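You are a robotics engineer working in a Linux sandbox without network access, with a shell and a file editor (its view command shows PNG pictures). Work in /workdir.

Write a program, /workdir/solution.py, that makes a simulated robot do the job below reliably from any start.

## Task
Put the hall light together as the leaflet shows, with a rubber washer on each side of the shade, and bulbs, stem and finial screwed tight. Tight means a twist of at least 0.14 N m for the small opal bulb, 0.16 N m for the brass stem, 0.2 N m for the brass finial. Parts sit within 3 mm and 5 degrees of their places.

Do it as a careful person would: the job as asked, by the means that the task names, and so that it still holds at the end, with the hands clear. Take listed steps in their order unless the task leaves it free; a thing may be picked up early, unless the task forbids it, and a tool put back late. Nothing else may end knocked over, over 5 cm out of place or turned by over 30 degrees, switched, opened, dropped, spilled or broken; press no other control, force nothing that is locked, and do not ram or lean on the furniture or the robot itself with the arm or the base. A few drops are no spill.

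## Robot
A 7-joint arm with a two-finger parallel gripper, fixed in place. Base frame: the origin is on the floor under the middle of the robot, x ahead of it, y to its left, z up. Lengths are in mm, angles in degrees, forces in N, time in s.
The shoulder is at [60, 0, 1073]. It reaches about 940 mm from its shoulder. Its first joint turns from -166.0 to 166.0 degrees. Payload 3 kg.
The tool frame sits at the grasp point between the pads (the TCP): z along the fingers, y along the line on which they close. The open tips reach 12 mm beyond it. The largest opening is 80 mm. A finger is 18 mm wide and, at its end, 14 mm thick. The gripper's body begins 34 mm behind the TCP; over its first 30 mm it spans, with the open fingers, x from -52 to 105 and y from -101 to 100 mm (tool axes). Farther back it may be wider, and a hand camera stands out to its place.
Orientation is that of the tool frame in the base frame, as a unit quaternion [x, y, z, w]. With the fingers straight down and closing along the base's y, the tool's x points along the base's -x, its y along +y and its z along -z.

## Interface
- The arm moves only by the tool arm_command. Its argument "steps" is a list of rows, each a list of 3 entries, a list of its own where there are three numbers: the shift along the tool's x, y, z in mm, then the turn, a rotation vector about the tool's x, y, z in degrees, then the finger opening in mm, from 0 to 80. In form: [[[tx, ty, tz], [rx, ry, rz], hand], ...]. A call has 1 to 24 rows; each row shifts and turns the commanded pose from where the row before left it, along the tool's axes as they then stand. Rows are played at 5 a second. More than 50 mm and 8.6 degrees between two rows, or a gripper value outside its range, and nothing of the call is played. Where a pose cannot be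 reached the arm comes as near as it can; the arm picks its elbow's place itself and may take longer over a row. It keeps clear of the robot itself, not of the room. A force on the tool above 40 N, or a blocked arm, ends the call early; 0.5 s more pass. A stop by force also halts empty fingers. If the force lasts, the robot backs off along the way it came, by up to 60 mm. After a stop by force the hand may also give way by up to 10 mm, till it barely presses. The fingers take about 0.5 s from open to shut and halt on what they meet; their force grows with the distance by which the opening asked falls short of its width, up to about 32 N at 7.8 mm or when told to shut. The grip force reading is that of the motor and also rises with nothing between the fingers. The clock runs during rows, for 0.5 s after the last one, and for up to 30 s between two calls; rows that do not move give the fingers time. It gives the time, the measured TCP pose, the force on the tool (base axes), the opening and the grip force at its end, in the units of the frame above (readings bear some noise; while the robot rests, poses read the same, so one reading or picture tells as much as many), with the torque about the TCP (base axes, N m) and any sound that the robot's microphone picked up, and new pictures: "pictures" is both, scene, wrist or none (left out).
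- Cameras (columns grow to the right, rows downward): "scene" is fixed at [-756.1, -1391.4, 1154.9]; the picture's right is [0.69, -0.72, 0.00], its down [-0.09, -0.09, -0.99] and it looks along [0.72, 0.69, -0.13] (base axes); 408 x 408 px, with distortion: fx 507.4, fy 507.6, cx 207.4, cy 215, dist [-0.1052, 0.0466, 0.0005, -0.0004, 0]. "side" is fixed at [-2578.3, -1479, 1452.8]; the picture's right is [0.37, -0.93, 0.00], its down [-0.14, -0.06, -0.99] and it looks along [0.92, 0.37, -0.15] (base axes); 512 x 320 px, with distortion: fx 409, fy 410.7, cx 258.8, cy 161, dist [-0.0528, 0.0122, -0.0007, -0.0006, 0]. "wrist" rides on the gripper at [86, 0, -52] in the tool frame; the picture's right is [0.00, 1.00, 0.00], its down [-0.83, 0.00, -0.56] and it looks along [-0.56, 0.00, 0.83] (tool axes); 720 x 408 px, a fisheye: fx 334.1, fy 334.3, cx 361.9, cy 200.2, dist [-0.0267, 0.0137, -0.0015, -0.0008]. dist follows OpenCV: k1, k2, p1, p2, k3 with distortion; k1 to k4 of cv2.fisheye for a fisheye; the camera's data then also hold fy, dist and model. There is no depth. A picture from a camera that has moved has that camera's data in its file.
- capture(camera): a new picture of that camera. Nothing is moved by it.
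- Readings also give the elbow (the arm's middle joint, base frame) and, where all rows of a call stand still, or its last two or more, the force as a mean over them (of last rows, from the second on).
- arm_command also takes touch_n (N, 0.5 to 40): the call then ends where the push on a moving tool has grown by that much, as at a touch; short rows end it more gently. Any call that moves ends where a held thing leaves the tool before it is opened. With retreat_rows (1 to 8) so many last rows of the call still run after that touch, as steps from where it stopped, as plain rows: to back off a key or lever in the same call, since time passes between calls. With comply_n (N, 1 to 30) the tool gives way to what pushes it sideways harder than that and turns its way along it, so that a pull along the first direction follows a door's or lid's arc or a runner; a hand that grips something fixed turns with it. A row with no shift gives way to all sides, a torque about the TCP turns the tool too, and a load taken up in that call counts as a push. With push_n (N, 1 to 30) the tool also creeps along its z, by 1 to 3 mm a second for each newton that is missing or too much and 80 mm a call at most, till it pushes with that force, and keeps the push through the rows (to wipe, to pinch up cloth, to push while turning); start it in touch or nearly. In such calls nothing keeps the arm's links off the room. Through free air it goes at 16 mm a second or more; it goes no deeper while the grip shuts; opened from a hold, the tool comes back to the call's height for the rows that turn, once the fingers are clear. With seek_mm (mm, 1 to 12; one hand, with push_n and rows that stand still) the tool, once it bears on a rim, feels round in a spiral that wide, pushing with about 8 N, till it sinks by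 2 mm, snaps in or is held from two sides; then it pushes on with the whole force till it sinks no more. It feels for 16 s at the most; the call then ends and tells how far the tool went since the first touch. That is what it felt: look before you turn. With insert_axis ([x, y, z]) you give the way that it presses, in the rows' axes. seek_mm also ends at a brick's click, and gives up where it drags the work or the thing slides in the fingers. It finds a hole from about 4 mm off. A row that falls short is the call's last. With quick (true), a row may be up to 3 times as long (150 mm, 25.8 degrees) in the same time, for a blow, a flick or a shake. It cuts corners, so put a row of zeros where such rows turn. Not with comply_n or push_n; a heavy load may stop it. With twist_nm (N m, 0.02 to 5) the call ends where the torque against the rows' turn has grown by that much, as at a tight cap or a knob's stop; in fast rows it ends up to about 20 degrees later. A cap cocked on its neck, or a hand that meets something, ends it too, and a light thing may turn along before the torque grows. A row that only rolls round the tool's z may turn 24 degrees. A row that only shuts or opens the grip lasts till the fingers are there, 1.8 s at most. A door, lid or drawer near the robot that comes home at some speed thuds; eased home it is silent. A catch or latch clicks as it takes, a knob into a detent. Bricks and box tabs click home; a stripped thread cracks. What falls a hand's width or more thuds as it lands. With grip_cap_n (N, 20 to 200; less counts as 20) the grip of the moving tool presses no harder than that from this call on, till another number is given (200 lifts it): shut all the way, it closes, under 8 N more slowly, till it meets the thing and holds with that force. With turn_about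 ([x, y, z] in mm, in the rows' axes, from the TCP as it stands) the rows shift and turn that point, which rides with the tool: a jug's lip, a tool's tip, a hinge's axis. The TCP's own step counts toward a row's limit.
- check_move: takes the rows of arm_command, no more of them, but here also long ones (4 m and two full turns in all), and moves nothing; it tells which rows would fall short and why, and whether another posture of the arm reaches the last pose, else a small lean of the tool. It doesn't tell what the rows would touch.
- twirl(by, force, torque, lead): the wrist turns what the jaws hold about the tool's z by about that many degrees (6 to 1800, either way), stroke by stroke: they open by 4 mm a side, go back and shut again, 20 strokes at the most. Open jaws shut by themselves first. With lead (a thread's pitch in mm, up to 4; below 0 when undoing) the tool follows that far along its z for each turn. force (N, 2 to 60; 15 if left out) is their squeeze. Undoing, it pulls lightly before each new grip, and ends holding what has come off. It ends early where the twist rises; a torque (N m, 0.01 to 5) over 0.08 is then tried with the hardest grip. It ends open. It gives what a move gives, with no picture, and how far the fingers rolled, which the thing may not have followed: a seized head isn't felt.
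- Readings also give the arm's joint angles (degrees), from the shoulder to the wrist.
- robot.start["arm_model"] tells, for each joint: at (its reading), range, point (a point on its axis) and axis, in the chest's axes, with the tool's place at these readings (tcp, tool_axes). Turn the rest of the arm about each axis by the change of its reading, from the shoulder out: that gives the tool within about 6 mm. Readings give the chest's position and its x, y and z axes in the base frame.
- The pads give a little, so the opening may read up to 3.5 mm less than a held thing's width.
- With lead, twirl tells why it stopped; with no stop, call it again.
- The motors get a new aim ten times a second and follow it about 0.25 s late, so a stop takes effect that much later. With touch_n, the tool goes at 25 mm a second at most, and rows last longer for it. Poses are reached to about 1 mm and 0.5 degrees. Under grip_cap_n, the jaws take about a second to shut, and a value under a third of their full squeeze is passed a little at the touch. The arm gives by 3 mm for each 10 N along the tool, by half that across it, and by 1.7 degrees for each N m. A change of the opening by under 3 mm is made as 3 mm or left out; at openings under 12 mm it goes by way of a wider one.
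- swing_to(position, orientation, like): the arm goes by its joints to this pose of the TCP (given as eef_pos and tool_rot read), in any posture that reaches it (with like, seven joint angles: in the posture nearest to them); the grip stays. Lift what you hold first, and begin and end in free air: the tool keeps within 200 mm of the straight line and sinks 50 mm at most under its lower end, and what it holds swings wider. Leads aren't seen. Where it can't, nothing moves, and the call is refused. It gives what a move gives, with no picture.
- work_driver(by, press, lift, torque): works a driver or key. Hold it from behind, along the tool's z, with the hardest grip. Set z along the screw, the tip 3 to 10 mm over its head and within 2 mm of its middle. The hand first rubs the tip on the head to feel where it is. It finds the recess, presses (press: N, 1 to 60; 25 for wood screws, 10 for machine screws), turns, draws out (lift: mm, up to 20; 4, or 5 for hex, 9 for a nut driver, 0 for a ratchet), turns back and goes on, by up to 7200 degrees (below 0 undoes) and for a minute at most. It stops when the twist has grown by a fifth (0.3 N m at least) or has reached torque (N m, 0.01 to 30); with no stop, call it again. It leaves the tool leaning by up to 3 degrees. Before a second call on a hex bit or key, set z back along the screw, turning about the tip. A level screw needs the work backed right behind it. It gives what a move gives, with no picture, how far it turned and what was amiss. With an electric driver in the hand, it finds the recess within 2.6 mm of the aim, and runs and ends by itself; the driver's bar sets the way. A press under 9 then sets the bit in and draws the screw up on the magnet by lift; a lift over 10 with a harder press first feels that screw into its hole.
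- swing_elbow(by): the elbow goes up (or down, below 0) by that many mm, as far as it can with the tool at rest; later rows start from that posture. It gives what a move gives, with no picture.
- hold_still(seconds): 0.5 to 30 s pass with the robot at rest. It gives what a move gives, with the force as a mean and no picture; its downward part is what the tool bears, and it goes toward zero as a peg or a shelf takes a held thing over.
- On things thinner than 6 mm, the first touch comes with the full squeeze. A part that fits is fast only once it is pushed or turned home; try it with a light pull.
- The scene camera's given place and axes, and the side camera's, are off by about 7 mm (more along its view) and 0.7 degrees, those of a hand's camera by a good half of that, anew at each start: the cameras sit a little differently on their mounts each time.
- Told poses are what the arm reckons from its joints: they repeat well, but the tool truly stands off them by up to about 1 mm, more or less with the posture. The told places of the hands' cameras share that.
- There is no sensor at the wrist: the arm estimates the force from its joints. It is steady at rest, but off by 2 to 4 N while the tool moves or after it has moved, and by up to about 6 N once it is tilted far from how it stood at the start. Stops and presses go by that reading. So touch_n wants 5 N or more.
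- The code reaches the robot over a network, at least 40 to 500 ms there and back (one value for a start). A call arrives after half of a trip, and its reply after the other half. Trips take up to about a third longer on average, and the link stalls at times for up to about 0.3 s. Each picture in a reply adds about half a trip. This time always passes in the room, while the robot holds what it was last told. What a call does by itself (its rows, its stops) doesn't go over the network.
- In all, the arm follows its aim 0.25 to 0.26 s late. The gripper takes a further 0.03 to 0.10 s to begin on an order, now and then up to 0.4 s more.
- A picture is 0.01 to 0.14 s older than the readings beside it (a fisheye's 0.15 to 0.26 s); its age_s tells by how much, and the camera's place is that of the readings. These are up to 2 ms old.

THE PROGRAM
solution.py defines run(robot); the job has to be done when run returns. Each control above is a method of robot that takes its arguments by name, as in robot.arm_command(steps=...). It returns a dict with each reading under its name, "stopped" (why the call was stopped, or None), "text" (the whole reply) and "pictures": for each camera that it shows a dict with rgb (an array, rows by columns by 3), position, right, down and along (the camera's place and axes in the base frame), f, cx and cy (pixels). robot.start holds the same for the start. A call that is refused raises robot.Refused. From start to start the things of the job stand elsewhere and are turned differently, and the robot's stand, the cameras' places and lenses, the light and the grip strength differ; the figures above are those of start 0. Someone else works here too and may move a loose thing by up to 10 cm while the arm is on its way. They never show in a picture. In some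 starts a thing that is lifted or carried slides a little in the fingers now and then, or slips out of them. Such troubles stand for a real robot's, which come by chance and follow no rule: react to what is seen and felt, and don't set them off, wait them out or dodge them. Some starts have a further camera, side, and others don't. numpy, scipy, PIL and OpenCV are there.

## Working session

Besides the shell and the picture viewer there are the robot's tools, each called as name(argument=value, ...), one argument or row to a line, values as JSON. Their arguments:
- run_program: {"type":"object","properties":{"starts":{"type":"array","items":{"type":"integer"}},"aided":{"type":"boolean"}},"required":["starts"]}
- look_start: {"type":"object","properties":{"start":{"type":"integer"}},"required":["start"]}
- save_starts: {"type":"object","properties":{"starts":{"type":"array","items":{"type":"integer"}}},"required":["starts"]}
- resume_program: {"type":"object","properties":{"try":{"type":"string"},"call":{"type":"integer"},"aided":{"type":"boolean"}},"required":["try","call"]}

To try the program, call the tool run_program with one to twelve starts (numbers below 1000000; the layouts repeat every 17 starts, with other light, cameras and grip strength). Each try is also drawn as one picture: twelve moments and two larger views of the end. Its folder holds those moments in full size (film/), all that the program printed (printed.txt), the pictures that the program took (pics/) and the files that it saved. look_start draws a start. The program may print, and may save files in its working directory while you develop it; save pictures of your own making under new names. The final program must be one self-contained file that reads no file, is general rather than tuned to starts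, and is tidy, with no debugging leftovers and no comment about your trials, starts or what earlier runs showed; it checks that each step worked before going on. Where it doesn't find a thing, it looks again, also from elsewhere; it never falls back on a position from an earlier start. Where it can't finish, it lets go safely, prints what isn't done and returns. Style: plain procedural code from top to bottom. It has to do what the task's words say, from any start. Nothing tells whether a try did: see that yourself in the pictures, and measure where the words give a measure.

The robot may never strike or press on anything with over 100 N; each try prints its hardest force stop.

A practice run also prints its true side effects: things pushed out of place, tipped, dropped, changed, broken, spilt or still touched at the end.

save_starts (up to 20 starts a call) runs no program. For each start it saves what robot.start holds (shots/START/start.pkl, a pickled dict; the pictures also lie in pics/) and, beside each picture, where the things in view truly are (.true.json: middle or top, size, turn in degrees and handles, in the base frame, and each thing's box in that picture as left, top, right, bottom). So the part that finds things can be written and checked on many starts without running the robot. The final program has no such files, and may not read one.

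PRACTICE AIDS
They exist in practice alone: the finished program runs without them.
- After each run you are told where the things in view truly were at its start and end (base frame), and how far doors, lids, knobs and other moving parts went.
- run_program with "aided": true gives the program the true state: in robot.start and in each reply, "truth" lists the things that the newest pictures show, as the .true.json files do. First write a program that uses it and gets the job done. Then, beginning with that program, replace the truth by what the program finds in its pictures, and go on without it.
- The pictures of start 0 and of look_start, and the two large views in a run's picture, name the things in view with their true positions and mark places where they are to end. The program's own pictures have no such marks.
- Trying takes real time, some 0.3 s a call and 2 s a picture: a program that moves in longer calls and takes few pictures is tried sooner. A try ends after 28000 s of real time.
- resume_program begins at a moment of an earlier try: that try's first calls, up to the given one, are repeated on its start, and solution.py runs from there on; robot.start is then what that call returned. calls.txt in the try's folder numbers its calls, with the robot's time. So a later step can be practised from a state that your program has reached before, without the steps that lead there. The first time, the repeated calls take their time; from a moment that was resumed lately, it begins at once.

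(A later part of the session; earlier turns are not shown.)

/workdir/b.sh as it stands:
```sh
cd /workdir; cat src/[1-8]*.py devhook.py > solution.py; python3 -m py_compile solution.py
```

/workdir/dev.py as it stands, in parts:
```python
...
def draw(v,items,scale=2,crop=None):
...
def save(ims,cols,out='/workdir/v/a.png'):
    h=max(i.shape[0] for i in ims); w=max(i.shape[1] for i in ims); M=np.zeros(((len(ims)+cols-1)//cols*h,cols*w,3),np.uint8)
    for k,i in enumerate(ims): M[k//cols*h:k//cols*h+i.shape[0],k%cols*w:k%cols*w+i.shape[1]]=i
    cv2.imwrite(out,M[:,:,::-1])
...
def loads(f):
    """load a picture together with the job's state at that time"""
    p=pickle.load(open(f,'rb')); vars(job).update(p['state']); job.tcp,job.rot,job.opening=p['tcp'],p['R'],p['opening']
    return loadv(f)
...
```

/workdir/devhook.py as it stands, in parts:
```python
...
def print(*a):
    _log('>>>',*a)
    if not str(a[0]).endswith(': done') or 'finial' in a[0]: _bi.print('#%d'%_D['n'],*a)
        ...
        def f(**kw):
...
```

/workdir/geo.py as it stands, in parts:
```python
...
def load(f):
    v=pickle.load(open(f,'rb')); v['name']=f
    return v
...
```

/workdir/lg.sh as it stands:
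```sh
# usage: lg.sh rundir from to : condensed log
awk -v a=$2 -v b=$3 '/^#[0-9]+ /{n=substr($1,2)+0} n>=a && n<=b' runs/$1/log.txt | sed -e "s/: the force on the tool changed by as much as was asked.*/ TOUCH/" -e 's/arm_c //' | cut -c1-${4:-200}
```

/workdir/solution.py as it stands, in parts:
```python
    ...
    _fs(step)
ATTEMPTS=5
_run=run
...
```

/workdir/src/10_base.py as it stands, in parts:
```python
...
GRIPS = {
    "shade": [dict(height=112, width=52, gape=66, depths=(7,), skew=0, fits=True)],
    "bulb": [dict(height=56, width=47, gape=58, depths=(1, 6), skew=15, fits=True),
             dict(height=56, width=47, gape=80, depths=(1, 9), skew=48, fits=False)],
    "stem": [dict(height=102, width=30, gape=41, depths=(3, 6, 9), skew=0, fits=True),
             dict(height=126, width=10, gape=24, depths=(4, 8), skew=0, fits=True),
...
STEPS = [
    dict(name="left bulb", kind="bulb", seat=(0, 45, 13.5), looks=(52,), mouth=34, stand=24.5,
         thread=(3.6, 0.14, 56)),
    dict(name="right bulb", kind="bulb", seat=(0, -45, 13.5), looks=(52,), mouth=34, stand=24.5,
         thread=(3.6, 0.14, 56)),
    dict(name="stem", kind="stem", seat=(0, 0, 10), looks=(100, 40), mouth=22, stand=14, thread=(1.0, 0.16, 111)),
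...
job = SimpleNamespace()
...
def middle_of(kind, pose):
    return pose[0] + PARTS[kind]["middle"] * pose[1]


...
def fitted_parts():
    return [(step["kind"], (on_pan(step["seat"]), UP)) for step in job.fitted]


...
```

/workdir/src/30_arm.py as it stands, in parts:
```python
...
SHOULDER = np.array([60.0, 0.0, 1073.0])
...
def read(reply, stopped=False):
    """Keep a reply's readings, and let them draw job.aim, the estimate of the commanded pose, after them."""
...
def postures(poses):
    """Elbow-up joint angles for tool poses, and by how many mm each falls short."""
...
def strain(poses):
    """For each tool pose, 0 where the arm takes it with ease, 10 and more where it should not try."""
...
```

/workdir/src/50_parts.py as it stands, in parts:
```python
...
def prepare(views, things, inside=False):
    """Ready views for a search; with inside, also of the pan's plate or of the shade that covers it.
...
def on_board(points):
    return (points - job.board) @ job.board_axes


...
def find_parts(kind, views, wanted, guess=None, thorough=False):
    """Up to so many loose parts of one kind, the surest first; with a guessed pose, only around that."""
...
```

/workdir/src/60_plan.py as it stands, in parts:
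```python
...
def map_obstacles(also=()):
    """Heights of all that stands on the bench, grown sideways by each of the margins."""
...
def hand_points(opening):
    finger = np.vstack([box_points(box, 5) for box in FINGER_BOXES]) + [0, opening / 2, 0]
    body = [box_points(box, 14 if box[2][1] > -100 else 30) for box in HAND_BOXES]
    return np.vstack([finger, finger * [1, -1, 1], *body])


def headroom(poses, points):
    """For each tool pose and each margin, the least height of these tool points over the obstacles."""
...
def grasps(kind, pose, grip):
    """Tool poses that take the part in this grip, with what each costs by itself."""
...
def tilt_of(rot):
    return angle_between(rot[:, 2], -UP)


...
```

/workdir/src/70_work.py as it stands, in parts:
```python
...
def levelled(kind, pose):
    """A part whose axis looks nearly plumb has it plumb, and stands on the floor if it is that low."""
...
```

```bash
cd /workdir && sh lg.sh 046_start1030 205 232 170 | tail -32; cat > t62.py <<'E'
from dev import *
job.robot=NS(start=pickle.load(open('/workdir/shots/1030/start.pkl','rb')))
ims=[]
for d,n,kind in (('046_start1030',231,'finial'),):
    pics=[f for f in sorted(glob.glob('runs/%s/p*.pkl'%d)) if int(f[-7:-4])<=n][-2:]
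    vs=[loads(p) for p in pics]; job.fitted=STEPS[:len(job.fitted)]
    i=[i for i,(k,p) in enumerate(job.loose) if k==kind][0]; guess=job.loose.pop(i)[1]
    prepare(vs,fitted_parts()+job.loose,False)
    pose=levelled(kind,find_parts(kind,vs,1,guess)[0]); map_obstacles()
    print(d,on_board(pose[0]),pose[1]@job.board_axes); ims+=[draw(v,[(kind,pose)],1) for v in vs]
    for g in GRIPS[kind]:
        hands,costs=grasps(kind,pose,g)
        hr=headroom(hands,hand_points(g['gape']))[:,0]; st=strain(hands); tl=np.array([tilt_of(h[1]) for h in hands]).round(); J,sh=postures(hands)
        for t in np.unique(tl)[4:]:
            i=np.flatnonzero(tl==t); i=i[np.argmin(st[i]+sh[i]*.01)]
            print('  tilt',t,'min strain %.1f'%st[i],J[i].round(),'short %.1f'%sh[i],'max room %.1f'%hr[tl==t].max(),'room where easy',hr[(tl==t)&(st<12)].max(initial=-99).round(1))
save(ims,2)
print(job.robot.start['arm_model']['range'])
E
python3 t62.py
```

```text
#209 689s swing h  [537.7, 319.0, 1006.2] tilt 5 F [0.7, -1.4, 2.5] op 55.5 J [35, 7, -1, 121, -4, 48, 37] 
#210 691s 6 h 80.0 [542.1, 318.9, 955.2] tilt 0 F [1.6, 0.7, 2.8] op 80.0 J [34, 13, 0, 120, 0, 47, 37] 
#211 picture disc [540, 319, 887] y-150 t0
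#212 696s 20 h 80.0 [538.1, 321.7, 955.6] tilt 0 F [2.2, -0.4, 1.8] op 80.0 J [22, 13, 13, 120, -4, 47, -75] 
#213 picture 
    seen_at 129.5 q 0.89 ev 0.85 disc [540.1 318.4 887.1] t1 ERR [ 0.1 -0.6  0.1] t1
    fit_pan [540.1 318.2 752.1] yaw -0.3 q 0.73
>>> trim disc: done
=== step finial at call 213 real 817
#214 699s 13 h 80.0 [591.9, 633.8, 830.0] tilt 15 F [0.2, -0.7, 2.0] op 80.0 J [42, 66, 11, 54, -2, 48, -36] 
#215 picture finial [654, 682, 768] y-157 t0
#216 703s 14 h 80.0 [577.4, 646.4, 829.8] tilt 15 F [1.9, 0.6, 2.5] op 80.0 J [58, 67, -11, 52, 0, 50, 42] 
#217 picture 
    find_parts 
#218 708s 19 h 80.0 [376.1, 120.1, 1022.7] tilt 0 F [1.0, 0.5, 2.2] op 80.0 J [44, -38, -24, 159, -17, 58, 34] 
#219 picture 
#220 711s 12 h 80.0 [376.7, 429.3, 1021.8] tilt 0 F [2.4, -1.0, 1.6] op 80.0 J [61, 1, -8, 125, 0, 54, 54] 
#221 picture 
#222 714s 10 h 80.0 [363.6, 630.7, 1022.2] tilt 0 F [0.3, -1.2, 3.1] op 80.0 J [67, 30, -3, 84, 2, 67, 43] 
#223 picture 
#224 717s 14 h 80.0 [500.5, 535.4, 1022.2] tilt 0 F [-0.2, 0.1, 1.2] op 80.0 J [47, 28, 5, 86, -3, 66, -38] 
#225 picture 
#226 720s 10 h 80.0 [500.3, 295.5, 1022.6] tilt 0 F [1.3, -1.2, 3.4] op 80.0 J [34, 0, 0, 126, 0, 54, -56] 
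#227 picture 
    find_parts finial [653.5 682.7 769.5] t4 ERR [-0.5  0.7  1.5] t4
#228 726s 19 h 80.0 [611.8, 669.9, 829.5] tilt 35 F [1.2, -0.7, 1.3] op 80.0 J [52, 71, 2, 50, -38, 36, -118] 
#229 picture 
#230 731s 23 h 80.0 [626.5, 639.3, 859.9] tilt 15 F [1.9, -0.2, 0.8] op 80.0 J [47, 73, 3, 36, 0, 56, -10] 
#231 picture 
    find_parts finial [654.9 683.8 766.9] t4 ERR [ 0.9  1.8 -1.1] t4
>>> finial: there is no way to grip the finial where it is
#232 733s 2 h 80.0 [626.5, 639.3, 859.9] tilt 15 F [2.1, -0.4, 0.7] op 80.0 J [47, 73, 3, 36, 0, 56, -11] 
046_start1030 [114.6  365.22   0.  ] [0. 0. 1.]
  tilt 20.0 min strain 100.0 [49. 93.  0. 27.  0. 46. -1.] short 121.9 max room 1.0 room where easy -99.0
  tilt 25.0 min strain 100.0 [49. 93.  0. 27.  1. 41. -1.] short 99.7 max room 0.4 room where easy -99.0
  tilt 30.0 min strain 100.0 [49. 93.  0. 27.  1. 35. -2.] short 78.4 max room -0.2 room where easy -99.0
  tilt 35.0 min strain 100.0 [49. 93.  0. 27.  1. 29. -2.] short 58.8 max room -0.8 room where easy -99.0
  tilt 40.0 min strain 100.0 [49. 94.  0. 27.  2. 22. -2.] short 42.8 max room -1.3 room where easy -99.0
  tilt 45.0 min strain 100.0 [  50.  101.    0.   27.  -29.   28. -140.] short 12.6 max room -1.8 room where easy -99.0
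  tilt 50.0 min strain 100.0 [  48.  103.    0.   27.   39.   25. -230.] short 10.4 max room -2.2 room where easy -99.0
  tilt 20.0 min strain 100.0 [49. 93.  0. 27.  0. 46. -1.] short 132.1 max room 2.8 room where easy -99.0
  tilt 25.0 min strain 100.0 [49. 93.  0. 27.  1. 41. -1.] short 110.3 max room 2.5 room where easy -99.0
  tilt 30.0 min strain 100.0 [49. 93.  0. 27.  1. 35. -2.] short 89.1 max room 2.3 room where easy -99.0
  tilt 35.0 min strain 100.0 [49. 93.  0. 27.  1. 29. -2.] short 69.5 max room 2.1 room where easy -99.0
  tilt 40.0 min strain 100.0 [ 51. 101.   0.  27. -30.  40.  48.] short 48.4 max room 1.9 room where easy -99.0
  tilt 45.0 min strain 100.0 [ 50. 100.   0.  27. -28.  28.  39.] short 16.1 max room 1.8 room where easy -99.0
  tilt 50.0 min strain 100.0 [  49.  102.    0.   27.   24.   18. -210.] short 10.4 max room 1.7 room where easy -99.0
[[-164.0, 164.0], [-99.0, 99.0], [-164.0, 164.0], [6.0, 174.0], [-164.0, 164.0], [-33.0, 179.0], [-209.0, 119.0]]
```

View /workdir/v/a.png

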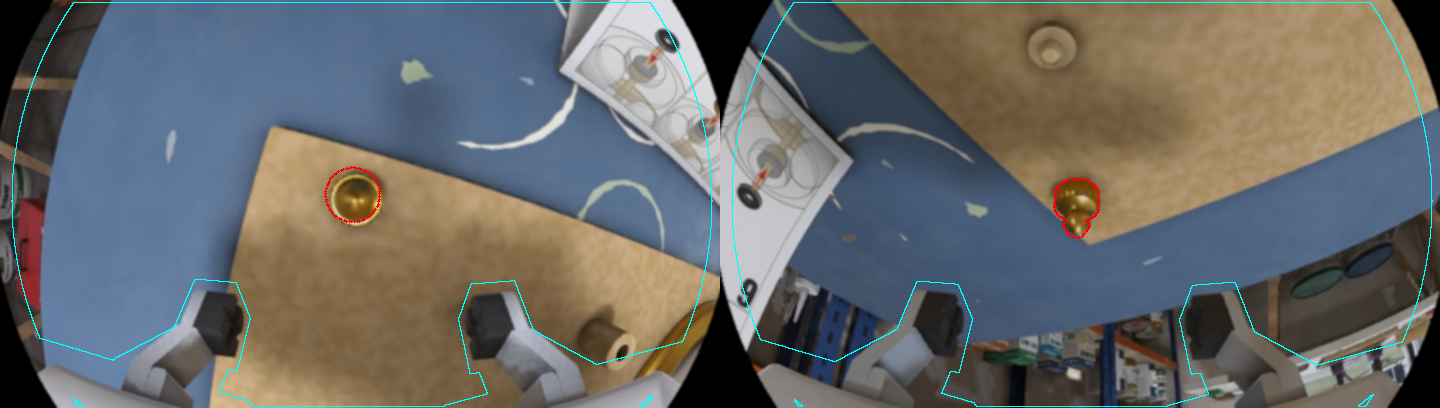

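```bash
cd /workdir && cat > t63.py <<'E'
from dev import *
import re
# things that moved between the first survey and their first pick
n=0
for d in sorted(glob.glob('runs/0[2-4]*_start*')):
    try: L=open(d+'/log.txt').read(); st=pickle.load(open(d+'/state0.pkl','rb'))
    except Exception: continue
    if 'loose' not in st or 'board' not in st: continue
    n+=1
    first={}
    for k,p in st['loose']: first.setdefault(k,[]).append(middle_of(k,p))
    for part in L.split('=== step')[1:]:
        head=re.split(r'>>>|plan_grasp',part)[0]
        kind=head.split(' at call')[0].split()[-1]
        m=re.findall(r'find_parts %s \[([^\]]*)\]'%kind,head)
        if not m or kind not in first: continue
        c=np.array(m[-1].split(),float); j=min(first[kind],key=lambda x:np.linalg.norm((x-c)[:2]))
        if np.linalg.norm((j-c)[:2])>25:
            vars(job).update(st); print(d[5:],kind,'by %.0f'%np.linalg.norm((j-c)[:2]),'board',on_board(j)[:2].round(),on_board(c)[:2].round(),'reach %.0f -> %.0f'%(np.linalg.norm(j-SHOULDER),np.linalg.norm(c-SHOULDER)))
print(n)
E
python3 t63.py; python3 - <<'E'
exec(open('/workdir/dev.py').read())
for s in list(range(400,412))+[208,209,211,212,213,214,215,216,217,218]:
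    st=pickle.load(open(sorted(glob.glob('/workdir/runs/*_start%d/state0.pkl'%s))[-1],'rb'))
    print(s%17,[(k[:3],int(np.linalg.norm(middle_of(k,p)-SHOULDER))) for k,p in st['loose'] if np.linalg.norm(middle_of(k,p)-SHOULDER)>840],end='; ')
E
```

```text
022_start4 stem by 31 board [-96. 133.] [-100.  164.] reach 605 -> 624
023_start0 stem by 31 board [ 68. 146.] [ 92. 167.] reach 743 -> 773
023_start13 stem by 31 board [ 74. 222.] [ 47. 207.] reach 874 -> 846
023_start2 stem by 31 board [-104.  218.] [-99. 187.] reach 780 -> 765
023_start3 stem by 31 board [ 23. 155.] [ 55. 152.] reach 734 -> 758
023_start5 stem by 31 board [-166.   30.] [-187.   52.] reach 532 -> 535
023_start7 stem by 31 board [ 50. 146.] [ 21. 155.] reach 704 -> 682
024_start1 stem by 32 board [-217.  182.] [-190.  164.] reach 599 -> 601
024_start10 stem by 31 board [-149.   12.] [-170.   36.] reach 560 -> 564
024_start11 stem by 31 board [ 41. 186.] [ 54. 158.] reach 859 -> 854
024_start12 stem by 31 board [-158.   82.] [-183.  100.] reach 538 -> 538
024_start14 stem by 31 board [-218.   65.] [-190.   78.] reach 489 -> 510
024_start15 stem by 30 board [-223.  208.] [-205.  184.] reach 669 -> 657
024_start16 stem by 31 board [-83. 207.] [-101.  182.] reach 692 -> 666
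024_start21 stem by 31 board [-95. 133.] [-99. 164.] reach 605 -> 623
024_start3 stem by 31 board [ 23. 155.] [ 54. 152.] reach 734 -> 758
024_start6 stem by 31 board [-76. 182.] [-98. 204.] reach 714 -> 713
024_start8 stem by 30 board [ 44. 174.] [ 35. 203.] reach 816 -> 831
024_start9 stem by 31 board [-74. 224.] [-84. 195.] reach 803 -> 778
026_start102 stem by 31 board [ 68. 146.] [ 91. 167.] reach 743 -> 772
026_start102 finial by 31 board [-151.  222.] [-171.  246.] reach 648 -> 649
026_start103 stem by 31 board [-215.  182.] [-190.  165.] reach 602 -> 602
026_start104 stem by 31 board [-104.  217.] [-100.  187.] reach 779 -> 764
026_start105 stem by 31 board [ 24. 154.] [ 55. 152.] reach 735 -> 758
026_start106 stem by 31 board [-95. 134.] [-99. 164.] reach 607 -> 625
026_start107 stem by 31 board [-166.   31.] [-187.   53.] reach 532 -> 536
026_start108 stem by 31 board [-76. 182.] [-98. 204.] reach 715 -> 714
026_start109 stem by 31 board [ 50. 146.] [ 20. 155.] reach 703 -> 682
026_start109 washer by 70 board [-30. 260.] [-30. 190.] reach 685 -> 655
026_start110 stem by 30 board [ 45. 174.] [ 36. 203.] reach 816 -> 830
026_start111 stem by 31 board [-75. 224.] [-85. 195.] reach 803 -> 778
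026_start113 stem by 31 board [ 41. 186.] [ 54. 158.] reach 857 -> 852
027_start112 stem by 31 board [-150.   12.] [-169.   36.] reach 559 -> 564
027_start200 stem by 31 board [ 73. 222.] [ 45. 207.] reach 874 -> 846
027_start200 washer by 25 board [-32. 259.] [-55. 249.] reach 824 -> 806
027_start201 stem by 31 board [-218.   64.] [-190.   79.] reach 488 -> 511
027_start202 stem by 31 board [-223.  208.] [-204.  184.] reach 669 -> 657
027_start203 stem by 31 board [-83. 209.] [-100.  183.] reach 694 -> 667
027_start204 stem by 30 board [ 69. 146.] [ 92. 166.] reach 745 -> 774
027_start205 stem by 32 board [-217.  181.] [-191.  163.] reach 600 -> 601
027_start206 stem by 31 board [-105.  217.] [-100.  186.] reach 779 -> 765
027_start207 stem by 31 board [ 22. 154.] [ 53. 152.] reach 735 -> 759
027_start208 stem by 31 board [-95. 133.] [-98. 164.] reach 605 -> 623
027_start208 washer by 47 board [-29. 190.] [-54. 150.] reach 684 -> 647
027_start209 stem by 31 board [-165.   31.] [-187.   53.] reach 533 -> 536
027_start210 stem by 31 board [-76. 183.] [-98. 204.] reach 714 -> 713
030_start200 stem by 31 board [ 73. 222.] [ 46. 207.] reach 874 -> 846
030_start201 stem by 31 board [-217.   64.] [-190.   79.] reach 489 -> 511
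030_start208 stem by 31 board [-96. 133.] [-99. 164.] reach 605 -> 623
030_start209 stem by 31 board [-165.   31.] [-187.   53.] reach 532 -> 536
030_start211 stem by 31 board [ 51. 146.] [ 21. 155.] reach 703 -> 681
030_start212 stem by 30 board [ 45. 174.] [ 36. 202.] reach 815 -> 830
030_start213 stem by 30 board [-76. 223.] [-86. 194.] reach 801 -> 777
030_start214 bulb by 444 board [-169.  124.] [ 195. -131.] reach 618 -> 768
030_start215 stem by 30 board [ 41. 185.] [ 54. 158.] reach 857 -> 852
030_start216 stem by 31 board [-158.   82.] [-183.  100.] reach 536 -> 536
030_start217 stem by 31 board [ 74. 222.] [ 47. 206.] reach 873 -> 846
030_start218 stem by 31 board [-217.   64.] [-190.   79.] reach 488 -> 510
031_start301 stem by 31 board [-158.   82.] [-182.  100.] reach 537 -> 537
031_start302 stem by 31 board [ 74. 222.] [ 47. 206.] reach 872 -> 845
031_start302 washer by 395 board [-30. 260.] [-256.  583.] reach 824 -> 971
031_start303 stem by 31 board [-217.   64.] [-190.   79.] reach 488 -> 511
031_start304 stem by 30 board [-222.  209.] [-204.  185.] reach 669 -> 657
031_start305 stem by 31 board [-84. 208.] [-101.  182.] reach 693 -> 666
031_start306 stem by 30 board [ 70. 146.] [ 92. 167.] reach 745 -> 774
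031_start307 stem by 30 board [-217.  181.] [-191.  164.] reach 600 -> 602
031_start308 stem by 31 board [-103.  218.] [-98. 187.] reach 779 -> 765
033_start310 stem by 31 board [-95. 133.] [-99. 163.] reach 605 -> 623
033_start310 shade by 54 board [ -21. -287.] [   8. -241.] reach 535 -> 554
033_start310 washer by 389 board [-30. 260.] [144. 607.] reach 728 -> 1080
033_start311 stem by 30 board [-166.   31.] [-187.   52.] reach 533 -> 537
033_start312 stem by 31 board [-76. 183.] [-98. 204.] reach 715 -> 713
033_start313 stem by 31 board [ 51. 146.] [ 21. 155.] reach 703 -> 681
033_start314 stem by 30 board [ 45. 174.] [ 36. 202.] reach 816 -> 831
033_start315 stem by 31 board [-76. 224.] [-86. 194.] reach 803 -> 778
033_start316 bulb by 144 board [-168.  124.] [-66.  22.] reach 617 -> 612
033_start316 stem by 31 board [-149.   11.] [-169.   35.] reach 558 -> 564
034_start400 stem by 31 board [-75. 224.] [-87. 195.] reach 803 -> 778
034_start401 stem by 31 board [-150.   12.] [-170.   35.] reach 558 -> 564
034_start402 stem by 30 board [ 41. 186.] [ 54. 158.] reach 857 -> 851
034_start404 stem by 31 board [ 74. 222.] [ 48. 207.] reach 873 -> 846
034_start405 stem by 31 board [-216.   65.] [-190.   80.] reach 487 -> 509
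034_start406 stem by 30 board [-222.  209.] [-203.  185.] reach 669 -> 656
034_start407 stem by 31 board [-84. 208.] [-101.  182.] reach 693 -> 667
034_start408 stem by 30 board [ 69. 146.] [ 91. 167.] reach 745 -> 774
034_start409 stem by 31 board [-218.  181.] [-192.  163.] reach 600 -> 602
034_start410 stem by 31 board [-104.  218.] [-100.  187.] reach 779 -> 765
034_start411 stem by 31 board [ 24. 154.] [ 55. 152.] reach 735 -> 758
037_start420 stem by 30 board [-158.   82.] [-182.   99.] reach 538 -> 537
037_start421 stem by 31 board [ 74. 222.] [ 47. 207.] reach 875 -> 847
037_start422 stem by 30 board [-217.   64.] [-191.   78.] reach 488 -> 509
037_start422 shade by 57 board [  -9. -326.] [  16. -275.] reach 576 -> 585
037_start423 stem by 30 board [-222.  209.] [-204.  185.] reach 669 -> 657
037_start425 stem by 31 board [ 68. 147.] [ 91. 167.] reach 745 -> 774
037_start426 stem by 30 board [-216.  181.] [-191.  165.] reach 599 -> 602
037_start427 stem by 31 board [-104.  217.] [-100.  187.] reach 779 -> 765
046_start1007 stem by 31 board [-95. 133.] [-99. 165.] reach 605 -> 624
046_start1016 stem by 31 board [ 74. 222.] [ 48. 206.] reach 874 -> 846
046_start1030 stem by 30 board [-150.   12.] [-170.   35.] reach 559 -> 564
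046_start1030 finial by 70 board [ 52. 331.] [114. 365.] reach 897 -> 957
046_start1034 stem by 30 board [-217.   65.] [-190.   79.] reach 489 -> 509
046_start1051 stem by 31 board [-218.   65.] [-190.   78.] reach 488 -> 508
046_start1066 stem by 31 board [-158.   81.] [-184.   98.] reach 538 -> 537
046_start1080 stem by 31 board [-76. 223.] [-87. 194.] reach 804 -> 779
046_start1083 stem by 31 board [-157.   81.] [-183.  100.] reach 537 -> 537
046_start1088 stem by 31 board [ 69. 146.] [ 92. 166.] reach 744 -> 774
046_start1091 stem by 31 board [ 24. 154.] [ 55. 152.] reach 735 -> 759
046_start1112 stem by 31 board [ 51. 146.] [ 21. 155.] reach 703 -> 681
046_start508 stem by 30 board [-223.  209.] [-205.  185.] reach 669 -> 657
106
9 [('dis', 935), ('was', 857)]; 10 [('dis', 865), ('fin', 896)]; 11 [('ste', 856), ('dis', 934), ('fin', 863), ('was', 857)]; 12 [('bul', 917)]; 13 [('ste', 872), ('dis', 902)]; 14 []; 15 [('bul', 896), ('dis', 868), ('fin', 854)]; 16 [('fin', 903)]; 0 []; 1 [('fin', 903)]; 2 [('bul', 939), ('dis', 939), ('fin', 846), ('was', 859)]; 3 [('fin', 879)]; 4 []; 5 [('bul', 946)]; 7 []; 8 [('dis', 902), ('fin', 875)]; 9 [('dis', 932), ('was', 856)]; 10 [('dis', 867), ('fin', 897)]; 11 [('ste', 857), ('dis', 933), ('fin', 864), ('was', 858)]; 12 [('bul', 916)]; 13 [('ste', 873), ('dis', 902)]; 14 []; 
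```

```bash
cd /workdir && cat src/[1-8]*.py > solution.py && python3 -m py_compile solution.py && awk 'length>120' solution.py; cp solution.py final_a.py; md5sum solution.py
```

```text
5e4eb8aac5ab8371bbaacc20a576e8ca  solution.py
```

run_program(
  starts=[600,601,602,603,604,605,606,607,608,609,610,611],
)

```text
start 600: the program ran to its end; ended at 955 s after 234 calls; force stops 0; side effects: none; picture: runs/047_start600/film.png
truly, at the start (base frame, mm): rubber shade washer middle [510.0, 460.0, 762.0], turned -90.0 degrees; stepped glass shade middle [559.0, 19.0, 811.0], turned -112.0 degrees; rubber shade washer middle [510.0, 530.0, 762.0], turned -90.0 degrees; brass trim disc middle [610.0, 545.0, 765.0], turned -90.0 degrees; small opal bulb middle [343.0, 397.0, 770.0], turned -176.0 degrees; small opal bulb middle [550.0, 733.0, 759.0], turned -162.0 degrees; brass stem middle [353.0, 322.0, 761.0], turned -174.0 degrees; brass finial middle [503.0, 588.0, 768.0], turned -109.0 degrees
truly, at the end (base frame, mm): rubber shade washer middle [540.0, 269.0, 872.0], turned 50.0 degrees; stepped glass shade middle [539.0, 270.0, 819.0], turned -112.0 degrees; rubber shade washer middle [540.0, 270.0, 880.0], turned -155.0 degrees; brass trim disc middle [539.0, 269.0, 887.0], turned -151.0 degrees; small opal bulb middle [540.0, 314.0, 804.0], turned -57.0 degrees; small opal bulb middle [539.0, 224.0, 804.0], turned -52.0 degrees; brass stem middle [540.0, 269.0, 833.0], turned -45.0 degrees; brass finial middle [540.0, 269.0, 909.0], turned -113.0 degrees; hall light pan middle [540.0, 269.0, 769.0], turned -90.0 degrees; hall light board middle [510.0, 270.0, 763.0], turned -90.0 degrees; hall light leaflet middle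 [830.0, 210.0, 873.0], turned -80.0 degrees
truly, parts that move: white move-in carton left wall turns from 90 (shut) to 0 (open) degrees: 2 at the start, 2 to 2 on the way, 2 at the end; white move-in carton left top flap turns from 90 (shut) to 0 (open) degrees: 0 at the start, 0 to 0 on the way, 0 at the end; white move-in carton front top flap turns from 90 (shut) to 0 (open) degrees: 0 at the start, 0 to 0 on the way, 0 at the end
left bulb: done
right bulb: done
stem: done
lower washer: done
shade: done
upper washer: done
trim disc: done
finial: done

start 601: the program ran to its end; ended at 952 s after 227 calls; force stops 0; side effects: none; picture: runs/047_start601/film.png
truly, at the start (base frame, mm): rubber shade washer middle [610.0, 410.0, 762.0], turned -90.0 degrees; stepped glass shade middle [621.0, -73.0, 811.0], turned 143.0 degrees; rubber shade washer middle [610.0, 480.0, 762.0], turned -90.0 degrees; brass trim disc middle [710.0, 495.0, 765.0], turned -90.0 degrees; small opal bulb middle [459.0, 257.0, 771.0], turned 166.0 degrees; small opal bulb middle [675.0, 622.0, 772.0], turned -103.0 degrees; brass stem middle [542.0, 424.0, 764.0], turned 66.0 degrees; brass finial middle [616.0, 526.0, 768.0], turned -170.0 degrees
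truly, at the end (base frame, mm): stepped glass shade middle [640.0, 217.0, 819.0], turned 143.0 degrees; brass trim disc middle [640.0, 218.0, 887.0], turned -150.0 degrees; small opal bulb middle [641.0, 263.0, 804.0], turned -82.0 degrees; brass finial middle [640.0, 218.0, 909.0], turned 149.0 degrees; hall light pan middle [640.0, 218.0, 769.0], turned -91.0 degrees; hall light board middle [610.0, 220.0, 763.0], turned -90.0 degrees; hall light leaflet middle [898.0, 153.0, 873.0], turned -90.0 degrees
left bulb: done
right bulb: done
stem: done
lower washer: done
shade: done
upper washer: done
trim disc: done
finial: done

start 602: the program ran to its end; ended at 1005 s after 276 calls; force stops 1, the hardest at 40 N; side effects: none; picture: runs/047_start602/film.png
truly, at the start (base frame, mm): rubber shade washer middle [248.0, 544.0, 765.0], turned -44.0 degrees; stepped glass shade middle [614.0, 156.0, 811.0], turned -135.0 degrees; rubber shade washer middle [198.0, 594.0, 762.0], turned -45.0 degrees; brass trim disc middle [258.0, 675.0, 765.0], turned -45.0 degrees; small opal bulb middle [128.0, 436.0, 772.0], turned 172.0 degrees; small opal bulb middle [161.0, 656.0, 772.0], turned 91.0 degrees; brass stem middle [308.0, 556.0, 767.0], turned -63.0 degrees; brass finial middle [99.0, 627.0, 768.0], turned 122.0 degrees; hall light board middle [382.0, 410.0, 763.0], turned -45.0 degrees; hall light pan middle [403.0, 431.0, 769.0], turned -45.0 degrees
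truly, at the end (base frame, mm): rubber shade washer middle [404.0, 430.0, 880.0], turned -56.0 degrees; stepped glass shade middle [404.0, 430.0, 819.0], turned -135.0 degrees; rubber shade washer middle [405.0, 430.0, 872.0], turned 55.0 degrees; brass trim disc middle [404.0, 430.0, 887.0], turned -68.0 degrees; small opal bulb middle [436.0, 398.0, 804.0], turned -23.0 degrees; small opal bulb middle [372.0, 462.0, 804.0], turned -17.0 degrees; brass stem middle [404.0, 430.0, 833.0], turned -25.0 degrees; brass finial middle [404.0, 430.0, 909.0], turned 102.0 degrees; hall light pan middle [404.0, 430.0, 769.0], turned -45.0 degrees; hall light board middle [382.0, 410.0, 763.0], turned -45.0 degrees; hall light leaflet middle [621.0, 650.0, 873.0], turned -47.0 degrees
left bulb: done
right bulb: done
stem: done
lower washer: done
shade: done
upper washer: done
trim disc: done
finial: the arm was stopped on its way (stopped in row 4: the held thing left the tool; the commanded pose is now the measured one)
finial: the arm was stopped on its way (stopped in row 5: the held thing left the tool; the commanded pose is now the measured one)
finial: done

start 603: the program ran to its end; ended at 827 s after 207 calls; force stops 0; side effects: none; picture: runs/047_start603/film.png
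truly, at the start (base frame, mm): rubber shade washer middle [510.0, 560.0, 762.0], turned -90.0 degrees; stepped glass shade middle [519.0, 52.0, 811.0], turned -81.0 degrees; rubber shade washer middle [510.0, 630.0, 762.0], turned -90.0 degrees; brass trim disc middle [610.0, 645.0, 765.0], turned -90.0 degrees; small opal bulb middle [410.0, 560.0, 792.0], turned -90.0 degrees; small opal bulb middle [406.0, 707.0, 773.0], turned 46.0 degrees; brass stem middle [575.0, 572.0, 764.0], turned 108.0 degrees; brass finial middle [467.0, 709.0, 768.0], turned -26.0 degrees; hall light pan middle [540.0, 370.0, 769.0], turned -90.0 degrees; hall light board middle [510.0, 370.0, 763.0], turned -90.0 degrees
truly, at the end (base frame, mm): rubber shade washer middle [540.0, 369.0, 872.0], turned -70.0 degrees; stepped glass shade middle [541.0, 369.0, 819.0], turned -80.0 degrees; rubber shade washer middle [540.0, 370.0, 880.0], turned -90.0 degrees; brass trim disc middle [540.0, 370.0, 887.0], turned -120.0 degrees; small opal bulb middle [540.0, 415.0, 804.0], turned -119.0 degrees; small opal bulb middle [540.0, 325.0, 804.0], turned -53.0 degrees; brass stem middle [540.0, 370.0, 833.0], turned 93.0 degrees; brass finial middle [540.0, 370.0, 909.0], turned -75.0 degrees; hall light pan middle [540.0, 370.0, 769.0], turned -90.0 degrees; hall light board middle [510.0, 370.0, 763.0], turned -90.0 degrees; hall light leaflet middle [824.0, 402.0, 873.0], turned -83.0 degrees
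truly, parts that move: white move-in carton left wall turns from 90 (shut) to 0 (open) degrees: 2 at the start, 2 to 2 on the way, 2 at the end; white move-in carton front top flap turns from 90 (shut) to 0 (open) degrees: 0 at the start, 0 to 0 on the way, 0 at the end; white move-in carton left top flap turns from 90 (shut) to 0 (open) degrees: 0 at the start, 0 to 0 on the way, 0 at the end
left bulb: done
right bulb: done
stem: done
lower washer: done
shade: done
upper washer: done
trim disc: done
finial: done

start 604: the program ran to its end; ended at 1057 s after 284 calls; force stops 0; side effects: none; picture: runs/047_start604/film.png
truly, at the start (base frame, mm): rubber shade washer middle [610.0, 510.0, 762.0], turned -90.0 degrees; stepped glass shade middle [623.0, -35.0, 811.0], turned -78.0 degrees; rubber shade washer middle [610.0, 580.0, 762.0], turned -90.0 degrees; brass trim disc middle [710.0, 595.0, 765.0], turned -90.0 degrees; small opal bulb middle [469.0, 423.0, 772.0], turned -24.0 degrees; small opal bulb middle [474.0, 671.0, 772.0], turned 140.0 degrees; brass stem middle [555.0, 515.0, 764.0], turned -179.0 degrees; brass finial middle [549.0, 589.0, 768.0], turned -150.0 degrees
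truly, at the end (base frame, mm): stepped glass shade middle [640.0, 319.0, 819.0], turned -74.0 degrees; rubber shade washer middle [640.0, 319.0, 880.0], turned -122.0 degrees; brass trim disc middle [640.0, 319.0, 887.0], turned -53.0 degrees; small opal bulb middle [639.0, 274.0, 804.0], turned -67.0 degrees; small opal bulb middle [640.0, 364.0, 804.0], turned 123.0 degrees; brass stem middle [640.0, 319.0, 833.0], turned -57.0 degrees; brass finial middle [640.0, 319.0, 909.0], turned -161.0 degrees; hall light pan middle [640.0, 319.0, 769.0], turned -90.0 degrees; hall light board middle [610.0, 320.0, 763.0], turned -90.0 degrees; hall light leaflet middle [947.0, 331.0, 873.0], turned -96.0 degrees
truly, parts that move: white move-in carton left bottom flap turns from 90 (shut) to 0 (open) degrees: 0 at the start, 0 to 0 on the way, 0 at the end; white move-in carton left wall turns from 90 (shut) to 0 (open) degrees: 2 at the start, 2 to 2 on the way, 2 at the end; white move-in carton front top flap turns from 90 (shut) to 0 (open) degrees: 0 at the start, 0 to 0 on the way, 0 at the end; white move-in carton left top flap turns from 90 (shut) to 0 (open) degrees: 0 at the start, 0 to 0 on the way, 0 at the end
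left bulb: done
right bulb: done
stem: done
lower washer: done
shade: done
upper washer: done
trim disc: the arm was stopped on its way (stopped in row 8: the held thing left the tool; the commanded pose is now the measured one)
trim disc: done
finial: done

start 605: the program ran to its end; ended at 874 s after 220 calls; force stops 0; side effects: none; picture: runs/047_start605/film.png
truly, at the start (base frame, mm): rubber shade washer middle [510.0, 510.0, 762.0], turned -90.0 degrees; stepped glass shade middle [570.0, 40.0, 811.0], turned -109.0 degrees; rubber shade washer middle [510.0, 580.0, 762.0], turned -90.0 degrees; brass trim disc middle [610.0, 595.0, 765.0], turned -90.0 degrees; small opal bulb middle [383.0, 457.0, 773.0], turned 50.0 degrees; small opal bulb middle [413.0, 646.0, 772.0], turned -89.0 degrees; brass stem middle [371.0, 355.0, 763.0], turned -166.0 degrees; brass finial middle [593.0, 651.0, 768.0], turned -151.0 degrees; hall light pan middle [540.0, 320.0, 769.0], turned -90.0 degrees; hall light board middle [510.0, 320.0, 763.0], turned -90.0 degrees
truly, at the end (base frame, mm): stepped glass shade middle [541.0, 319.0, 819.0], turned -113.0 degrees; brass trim disc middle [541.0, 319.0, 887.0], turned -140.0 degrees; small opal bulb middle [540.0, 364.0, 804.0], turned 82.0 degrees; small opal bulb middle [541.0, 274.0, 804.0], turned -51.0 degrees; brass stem middle [541.0, 319.0, 833.0], turned -54.0 degrees; brass finial middle [541.0, 319.0, 909.0], turned 154.0 degrees; hall light pan middle [541.0, 319.0, 769.0], turned -90.0 degrees; hall light board middle [510.0, 320.0, 763.0], turned -90.0 degrees; hall light leaflet middle [844.0, 358.0, 873.0], turned -97.0 degrees
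left bulb: done
right bulb: done
stem: done
lower washer: done
shade: done
upper washer: done
trim disc: done
finial: done

start 606: the program ran to its end; ended at 875 s after 210 calls; force stops 0; side effects: none; picture: runs/047_start606/film.png
truly, at the start (base frame, mm): rubber shade washer middle [610.0, 510.0, 762.0], turned -90.0 degrees; stepped glass shade middle [676.0, 54.0, 811.0], turned -172.0 degrees; rubber shade washer middle [610.0, 580.0, 762.0], turned -90.0 degrees; brass trim disc middle [710.0, 595.0, 765.0], turned -90.0 degrees; small opal bulb middle [459.0, 465.0, 773.0], turned -98.0 degrees; small opal bulb middle [510.0, 595.0, 792.0], turned -90.0 degrees; brass stem middle [694.0, 478.0, 764.0], turned -66.0 degrees; brass finial middle [515.0, 664.0, 768.0], turned 124.0 degrees
truly, at the end (base frame, mm): stepped glass shade middle [639.0, 321.0, 819.0], turned -178.0 degrees; rubber shade washer middle [639.0, 321.0, 880.0], turned -124.0 degrees; brass trim disc middle [640.0, 321.0, 887.0], turned 50.0 degrees; small opal bulb middle [638.0, 366.0, 804.0], turned -47.0 degrees; small opal bulb middle [639.0, 276.0, 804.0], turned -90.0 degrees; brass stem middle [639.0, 321.0, 833.0], turned -40.0 degrees; brass finial middle [639.0, 321.0, 908.0], turned 17.0 degrees; hall light pan middle [639.0, 321.0, 769.0], turned -89.0 degrees; hall light board middle [610.0, 320.0, 763.0], turned -90.0 degrees; hall light leaflet middle [916.0, 285.0, 873.0], turned -89.0 degrees
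truly, parts that move: white move-in carton left bottom flap turns from 90 (shut) to 0 (open) degrees: 0 at the start, 0 to 0 on the way, 0 at the end; white move-in carton left wall turns from 90 (shut) to 0 (open) degrees: 2 at the start, 2 to 2 on the way, 2 at the end; white move-in carton front top flap turns from 90 (shut) to 0 (open) degrees: 0 at the start, 0 to 0 on the way, 0 at the end; white move-in carton left top flap turns from 90 (shut) to 0 (open) degrees: 0 at the start, 0 to 0 on the way, 0 at the end
left bulb: done
right bulb: done
stem: done
lower washer: done
shade: done
upper washer: done
trim disc: done
finial: done

start 607: the program ran to its end; ended at 1081 s after 396 calls; force stops 1, the hardest at 380 N; side effects: hl shade broken; picture: runs/047_start607/film.png
truly, at the start (base frame, mm): rubber shade washer middle [510.0, 410.0, 762.0], turned -90.0 degrees; stepped glass shade middle [552.0, -93.0, 811.0], turned -29.0 degrees; rubber shade washer middle [510.0, 480.0, 762.0], turned -90.0 degrees; brass trim disc middle [610.0, 495.0, 765.0], turned -90.0 degrees; small opal bulb middle [376.0, 204.0, 772.0], turned 80.0 degrees; small opal bulb middle [567.0, 682.0, 760.0], turned 59.0 degrees; brass stem middle [357.0, 317.0, 761.0], turned 143.0 degrees; brass finial middle [406.0, 563.0, 768.0], turned -46.0 degrees; hall light board middle [510.0, 220.0, 763.0], turned -90.0 degrees; hall light pan middle [540.0, 220.0, 769.0], turned -90.0 degrees
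truly, at the end (base frame, mm): rubber shade washer middle [481.0, 161.0, 760.0], turned -76.0 degrees; stepped glass shade middle [9449.0, -10201.0, -59941.0], turned -28.0 degrees; rubber shade washer middle [498.0, 167.0, 763.0], turned 39.0 degrees; brass trim disc middle [485.0, 521.0, 757.0], turned 58.0 degrees; small opal bulb middle [544.0, 174.0, 804.0], turned -26.0 degrees; small opal bulb middle [542.0, 264.0, 804.0], turned 135.0 degrees; brass stem middle [543.0, 219.0, 833.0], turned -79.0 degrees; brass finial middle [485.0, 233.0, 770.0], turned -97.0 degrees; hall light pan middle [543.0, 219.0, 769.0], turned -89.0 degrees; hall light board middle [510.0, 220.0, 763.0], turned -90.0 degrees; hall light leaflet middle [842.0, 188.0, 873.0], turned -100.0 degrees
left bulb: done
right bulb: done
stem: done
lower washer: done
shade: done
upper washer: done
trim disc: done
finial: the finial has shifted in the fingers
finial: the pan can't be made out
finial: the pan can't be made out
finial: the pan can't be made out
finial: the pan can't be made out
finial: the pan can't be made out
finial: the pan can't be made out
finial: the pan can't be made out
Stopped: the finial could not be fitted. Not done: finial.

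start 608: the program ran to its end; ended at 1038 s after 311 calls; force stops 0; side effects: none; picture: runs/047_start608/film.png
truly, at the start (base frame, mm): rubber shade washer middle [610.0, 460.0, 762.0], turned -90.0 degrees; stepped glass shade middle [661.0, -76.0, 811.0], turned 29.0 degrees; rubber shade washer middle [610.0, 530.0, 762.0], turned -90.0 degrees; brass trim disc middle [710.0, 545.0, 765.0], turned -90.0 degrees; small opal bulb middle [446.0, 381.0, 770.0], turned -163.0 degrees; small opal bulb middle [533.0, 603.0, 772.0], turned 153.0 degrees; brass stem middle [688.0, 477.0, 764.0], turned -81.0 degrees; brass finial middle [499.0, 514.0, 768.0], turned -128.0 degrees; hall light board middle [610.0, 270.0, 763.0], turned -90.0 degrees; hall light pan middle [640.0, 270.0, 769.0], turned -90.0 degrees
truly, at the end (base frame, mm): stepped glass shade middle [639.0, 268.0, 819.0], turned 28.0 degrees; brass trim disc middle [639.0, 268.0, 887.0], turned -119.0 degrees; small opal bulb middle [638.0, 223.0, 804.0], turned -32.0 degrees; small opal bulb middle [640.0, 313.0, 804.0], turned -96.0 degrees; brass stem middle [639.0, 268.0, 833.0], turned -85.0 degrees; brass finial middle [639.0, 268.0, 909.0], turned 87.0 degrees; hall light pan middle [639.0, 268.0, 769.0], turned -92.0 degrees; hall light board middle [610.0, 270.0, 763.0], turned -90.0 degrees; hall light leaflet middle [928.0, 354.0, 873.0], turned -86.0 degrees
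left bulb: done
right bulb: done
stem: done
lower washer: done
shade: done
upper washer: done
trim disc: done
finial: the fingers did not close on the finial as they should
finial: done

start 609: the program ran to its end; ended at 925 s after 232 calls; force stops 0; side effects: none; picture: runs/047_start609/film.png
truly, at the start (base frame, mm): rubber shade washer middle [651.0, -71.0, 762.0], turned -135.0 degrees; stepped glass shade middle [301.0, -450.0, 811.0], turned 81.0 degrees; rubber shade washer middle [700.0, -21.0, 762.0], turned -135.0 degrees; brass trim disc middle [781.0, -81.0, 765.0], turned -135.0 degrees; small opal bulb middle [500.0, -4.0, 772.0], turned -31.0 degrees; small opal bulb middle [640.0, 60.0, 792.0], turned -135.0 degrees; brass stem middle [459.0, -36.0, 758.0], turned 67.0 degrees; brass finial middle [819.0, 81.0, 768.0], turned -38.0 degrees; hall light pan middle [537.0, -226.0, 769.0], turned -135.0 degrees; hall light board middle [516.0, -205.0, 763.0], turned -135.0 degrees
truly, at the end (base frame, mm): stepped glass shade middle [537.0, -227.0, 819.0], turned 81.0 degrees; brass trim disc middle [537.0, -227.0, 887.0], turned -112.0 degrees; small opal bulb middle [505.0, -258.0, 804.0], turned -109.0 degrees; small opal bulb middle [569.0, -195.0, 804.0], turned -135.0 degrees; brass stem middle [537.0, -227.0, 833.0], turned -24.0 degrees; brass finial middle [537.0, -227.0, 909.0], turned -37.0 degrees; hall light pan middle [537.0, -227.0, 769.0], turned -136.0 degrees; hall light board middle [516.0, -205.0, 763.0], turned -135.0 degrees; hall light leaflet middle [777.0, -415.0, 873.0], turned -130.0 degrees
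truly, parts that move: white move-in carton left wall turns from 90 (shut) to 0 (open) degrees: 2 at the start, 2 to 2 on the way, 2 at the end; white move-in carton front top flap turns from 90 (shut) to 0 (open) degrees: 0 at the start, 0 to 0 on the way, 0 at the end; white move-in carton left top flap turns from 90 (shut) to 0 (open) degrees: 0 at the start, 0 to 0 on the way, 0 at the end
left bulb: done
right bulb: done
stem: done
lower washer: done
shade: done
upper washer: done
trim disc: done
finial: done

start 610: the program ran to its end; ended at 858 s after 205 calls; force stops 0; side effects: none; picture: runs/047_start610/film.png
truly, at the start (base frame, mm): rubber shade washer middle [510.0, 510.0, 762.0], turned -90.0 degrees; stepped glass shade middle [517.0, -21.0, 811.0], turned -22.0 degrees; rubber shade washer middle [510.0, 580.0, 762.0], turned -90.0 degrees; brass trim disc middle [610.0, 595.0, 765.0], turned -90.0 degrees; small opal bulb middle [379.0, 384.0, 772.0], turned -51.0 degrees; small opal bulb middle [489.0, 749.0, 768.0], turned 126.0 degrees; brass stem middle [336.0, 504.0, 756.0], turned -143.0 degrees; brass finial middle [420.0, 708.0, 768.0], turned 33.0 degrees; hall light pan middle [540.0, 320.0, 769.0], turned -90.0 degrees; hall light board middle [510.0, 320.0, 763.0], turned -90.0 degrees; hall light leaflet middle [820.0, 295.0, 873.0], turned -91.0 degrees
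truly, at the end (base frame, mm): stepped glass shade middle [539.0, 319.0, 819.0], turned -22.0 degrees; rubber shade washer middle [538.0, 319.0, 880.0], turned 50.0 degrees; brass trim disc middle [540.0, 318.0, 887.0], turned -159.0 degrees; small opal bulb middle [539.0, 274.0, 804.0], turned -59.0 degrees; small opal bulb middle [539.0, 364.0, 804.0], turned 53.0 degrees; brass stem middle [539.0, 319.0, 833.0], turned -145.0 degrees; brass finial middle [539.0, 319.0, 909.0], turned 16.0 degrees; hall light pan middle [539.0, 319.0, 769.0], turned -90.0 degrees; hall light board middle [510.0, 320.0, 763.0], turned -90.0 degrees; hall light leaflet middle [820.0, 295.0, 873.0], turned -91.0 degrees
truly, parts that move: white move-in carton left wall turns from 90 (shut) to 0 (open) degrees: 2 at the start, 2 to 2 on the way, 2 at the end; white move-in carton left top flap turns from 90 (shut) to 0 (open) degrees: 0 at the start, 0 to 0 on the way, 0 at the end
left bulb: done
right bulb: done
stem: done
lower washer: done
shade: done
upper washer: done
trim disc: done
finial: done

start 611: the program ran to its end; ended at 1156 s after 446 calls; force stops 0; side effects: none; picture: runs/047_start611/film.png
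truly, at the start (base frame, mm): rubber shade washer middle [510.0, 460.0, 762.0], turned -90.0 degrees; stepped glass shade middle [572.0, -40.0, 811.0], turned 85.0 degrees; rubber shade washer middle [510.0, 530.0, 762.0], turned -90.0 degrees; brass trim disc middle [610.0, 545.0, 765.0], turned -90.0 degrees; small opal bulb middle [363.0, 379.0, 772.0], turned -66.0 degrees; small opal bulb middle [404.0, 635.0, 772.0], turned 178.0 degrees; brass stem middle [439.0, 452.0, 764.0], turned -55.0 degrees; brass finial middle [506.0, 714.0, 756.0], turned -23.0 degrees; hall light pan middle [540.0, 270.0, 769.0], turned -90.0 degrees; hall light board middle [510.0, 270.0, 763.0], turned -90.0 degrees; hall light leaflet middle [820.0, 277.0, 873.0], turned -86.0 degrees
truly, at the end (base frame, mm): stepped glass shade middle [539.0, 270.0, 819.0], turned 85.0 degrees; small opal bulb middle [540.0, 314.0, 804.0], turned -56.0 degrees; small opal bulb middle [538.0, 224.0, 804.0], turned -132.0 degrees; brass stem middle [539.0, 269.0, 833.0], turned -17.0 degrees; brass finial middle [521.0, 696.0, 758.0], turned -72.0 degrees; white move-in carton left wall middle [740.0, 725.0, 600.0], turned to 2.0 degrees (shut 90.0, open 0.0); white move-in carton middle [740.0, 690.0, 594.0], turned -90.0 degrees
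truly, parts that move: white move-in carton left wall turns from 90 (shut) to 0 (open) degrees: 2 at the start, 2 to 2 on the way, 2 at the end; white move-in carton front top flap turns from 90 (shut) to 0 (open) degrees: 0 at the start, 0 to 0 on the way, 0 at the end
left bulb: done
right bulb: the arm was stopped on its way (stopped in row 6: the held thing left the tool; the commanded pose is now the measured one)
right bulb: done
stem: the arm was stopped on its way (stopped in row 4: the held thing left the tool; the commanded pose is now the measured one)
stem: done
lower washer: the washer has tipped in the fingers
lower washer: done
shade: done
upper washer: done
trim disc: done
finial: the arm was stopped on its way (stopped in row 4: the held thing left the tool; the commanded pose is now the measured one)
finial: there is no way to grip the finial where it is
finial: there is no way to grip the finial where it is
finial: there is no way to grip the finial where it is
finial: the finial is no longer where it was
finial: there is no way to grip the finial where it is
finial: there is no way to grip the finial where it is
finial: there is no way to grip the finial where it is
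Stopped: the finial could not be fitted. Not done: finial.
```

```bash
cd /workdir && sh b.sh && sed -i 's/^ATTEMPTS=5/ATTEMPTS=3/' solution.py; grep -n -i -E "force|stop" runs/047_start607/calls.txt | head; ls runs/047_start607/film
```

```text
00_0s.png
01_27s.png
02_66s.png
03_95s.png
04_134s.png
05_234s.png
06_282s.png
07_416s.png
08_584s.png
09_731s.png
10_904s.png
11_1081s.png
```

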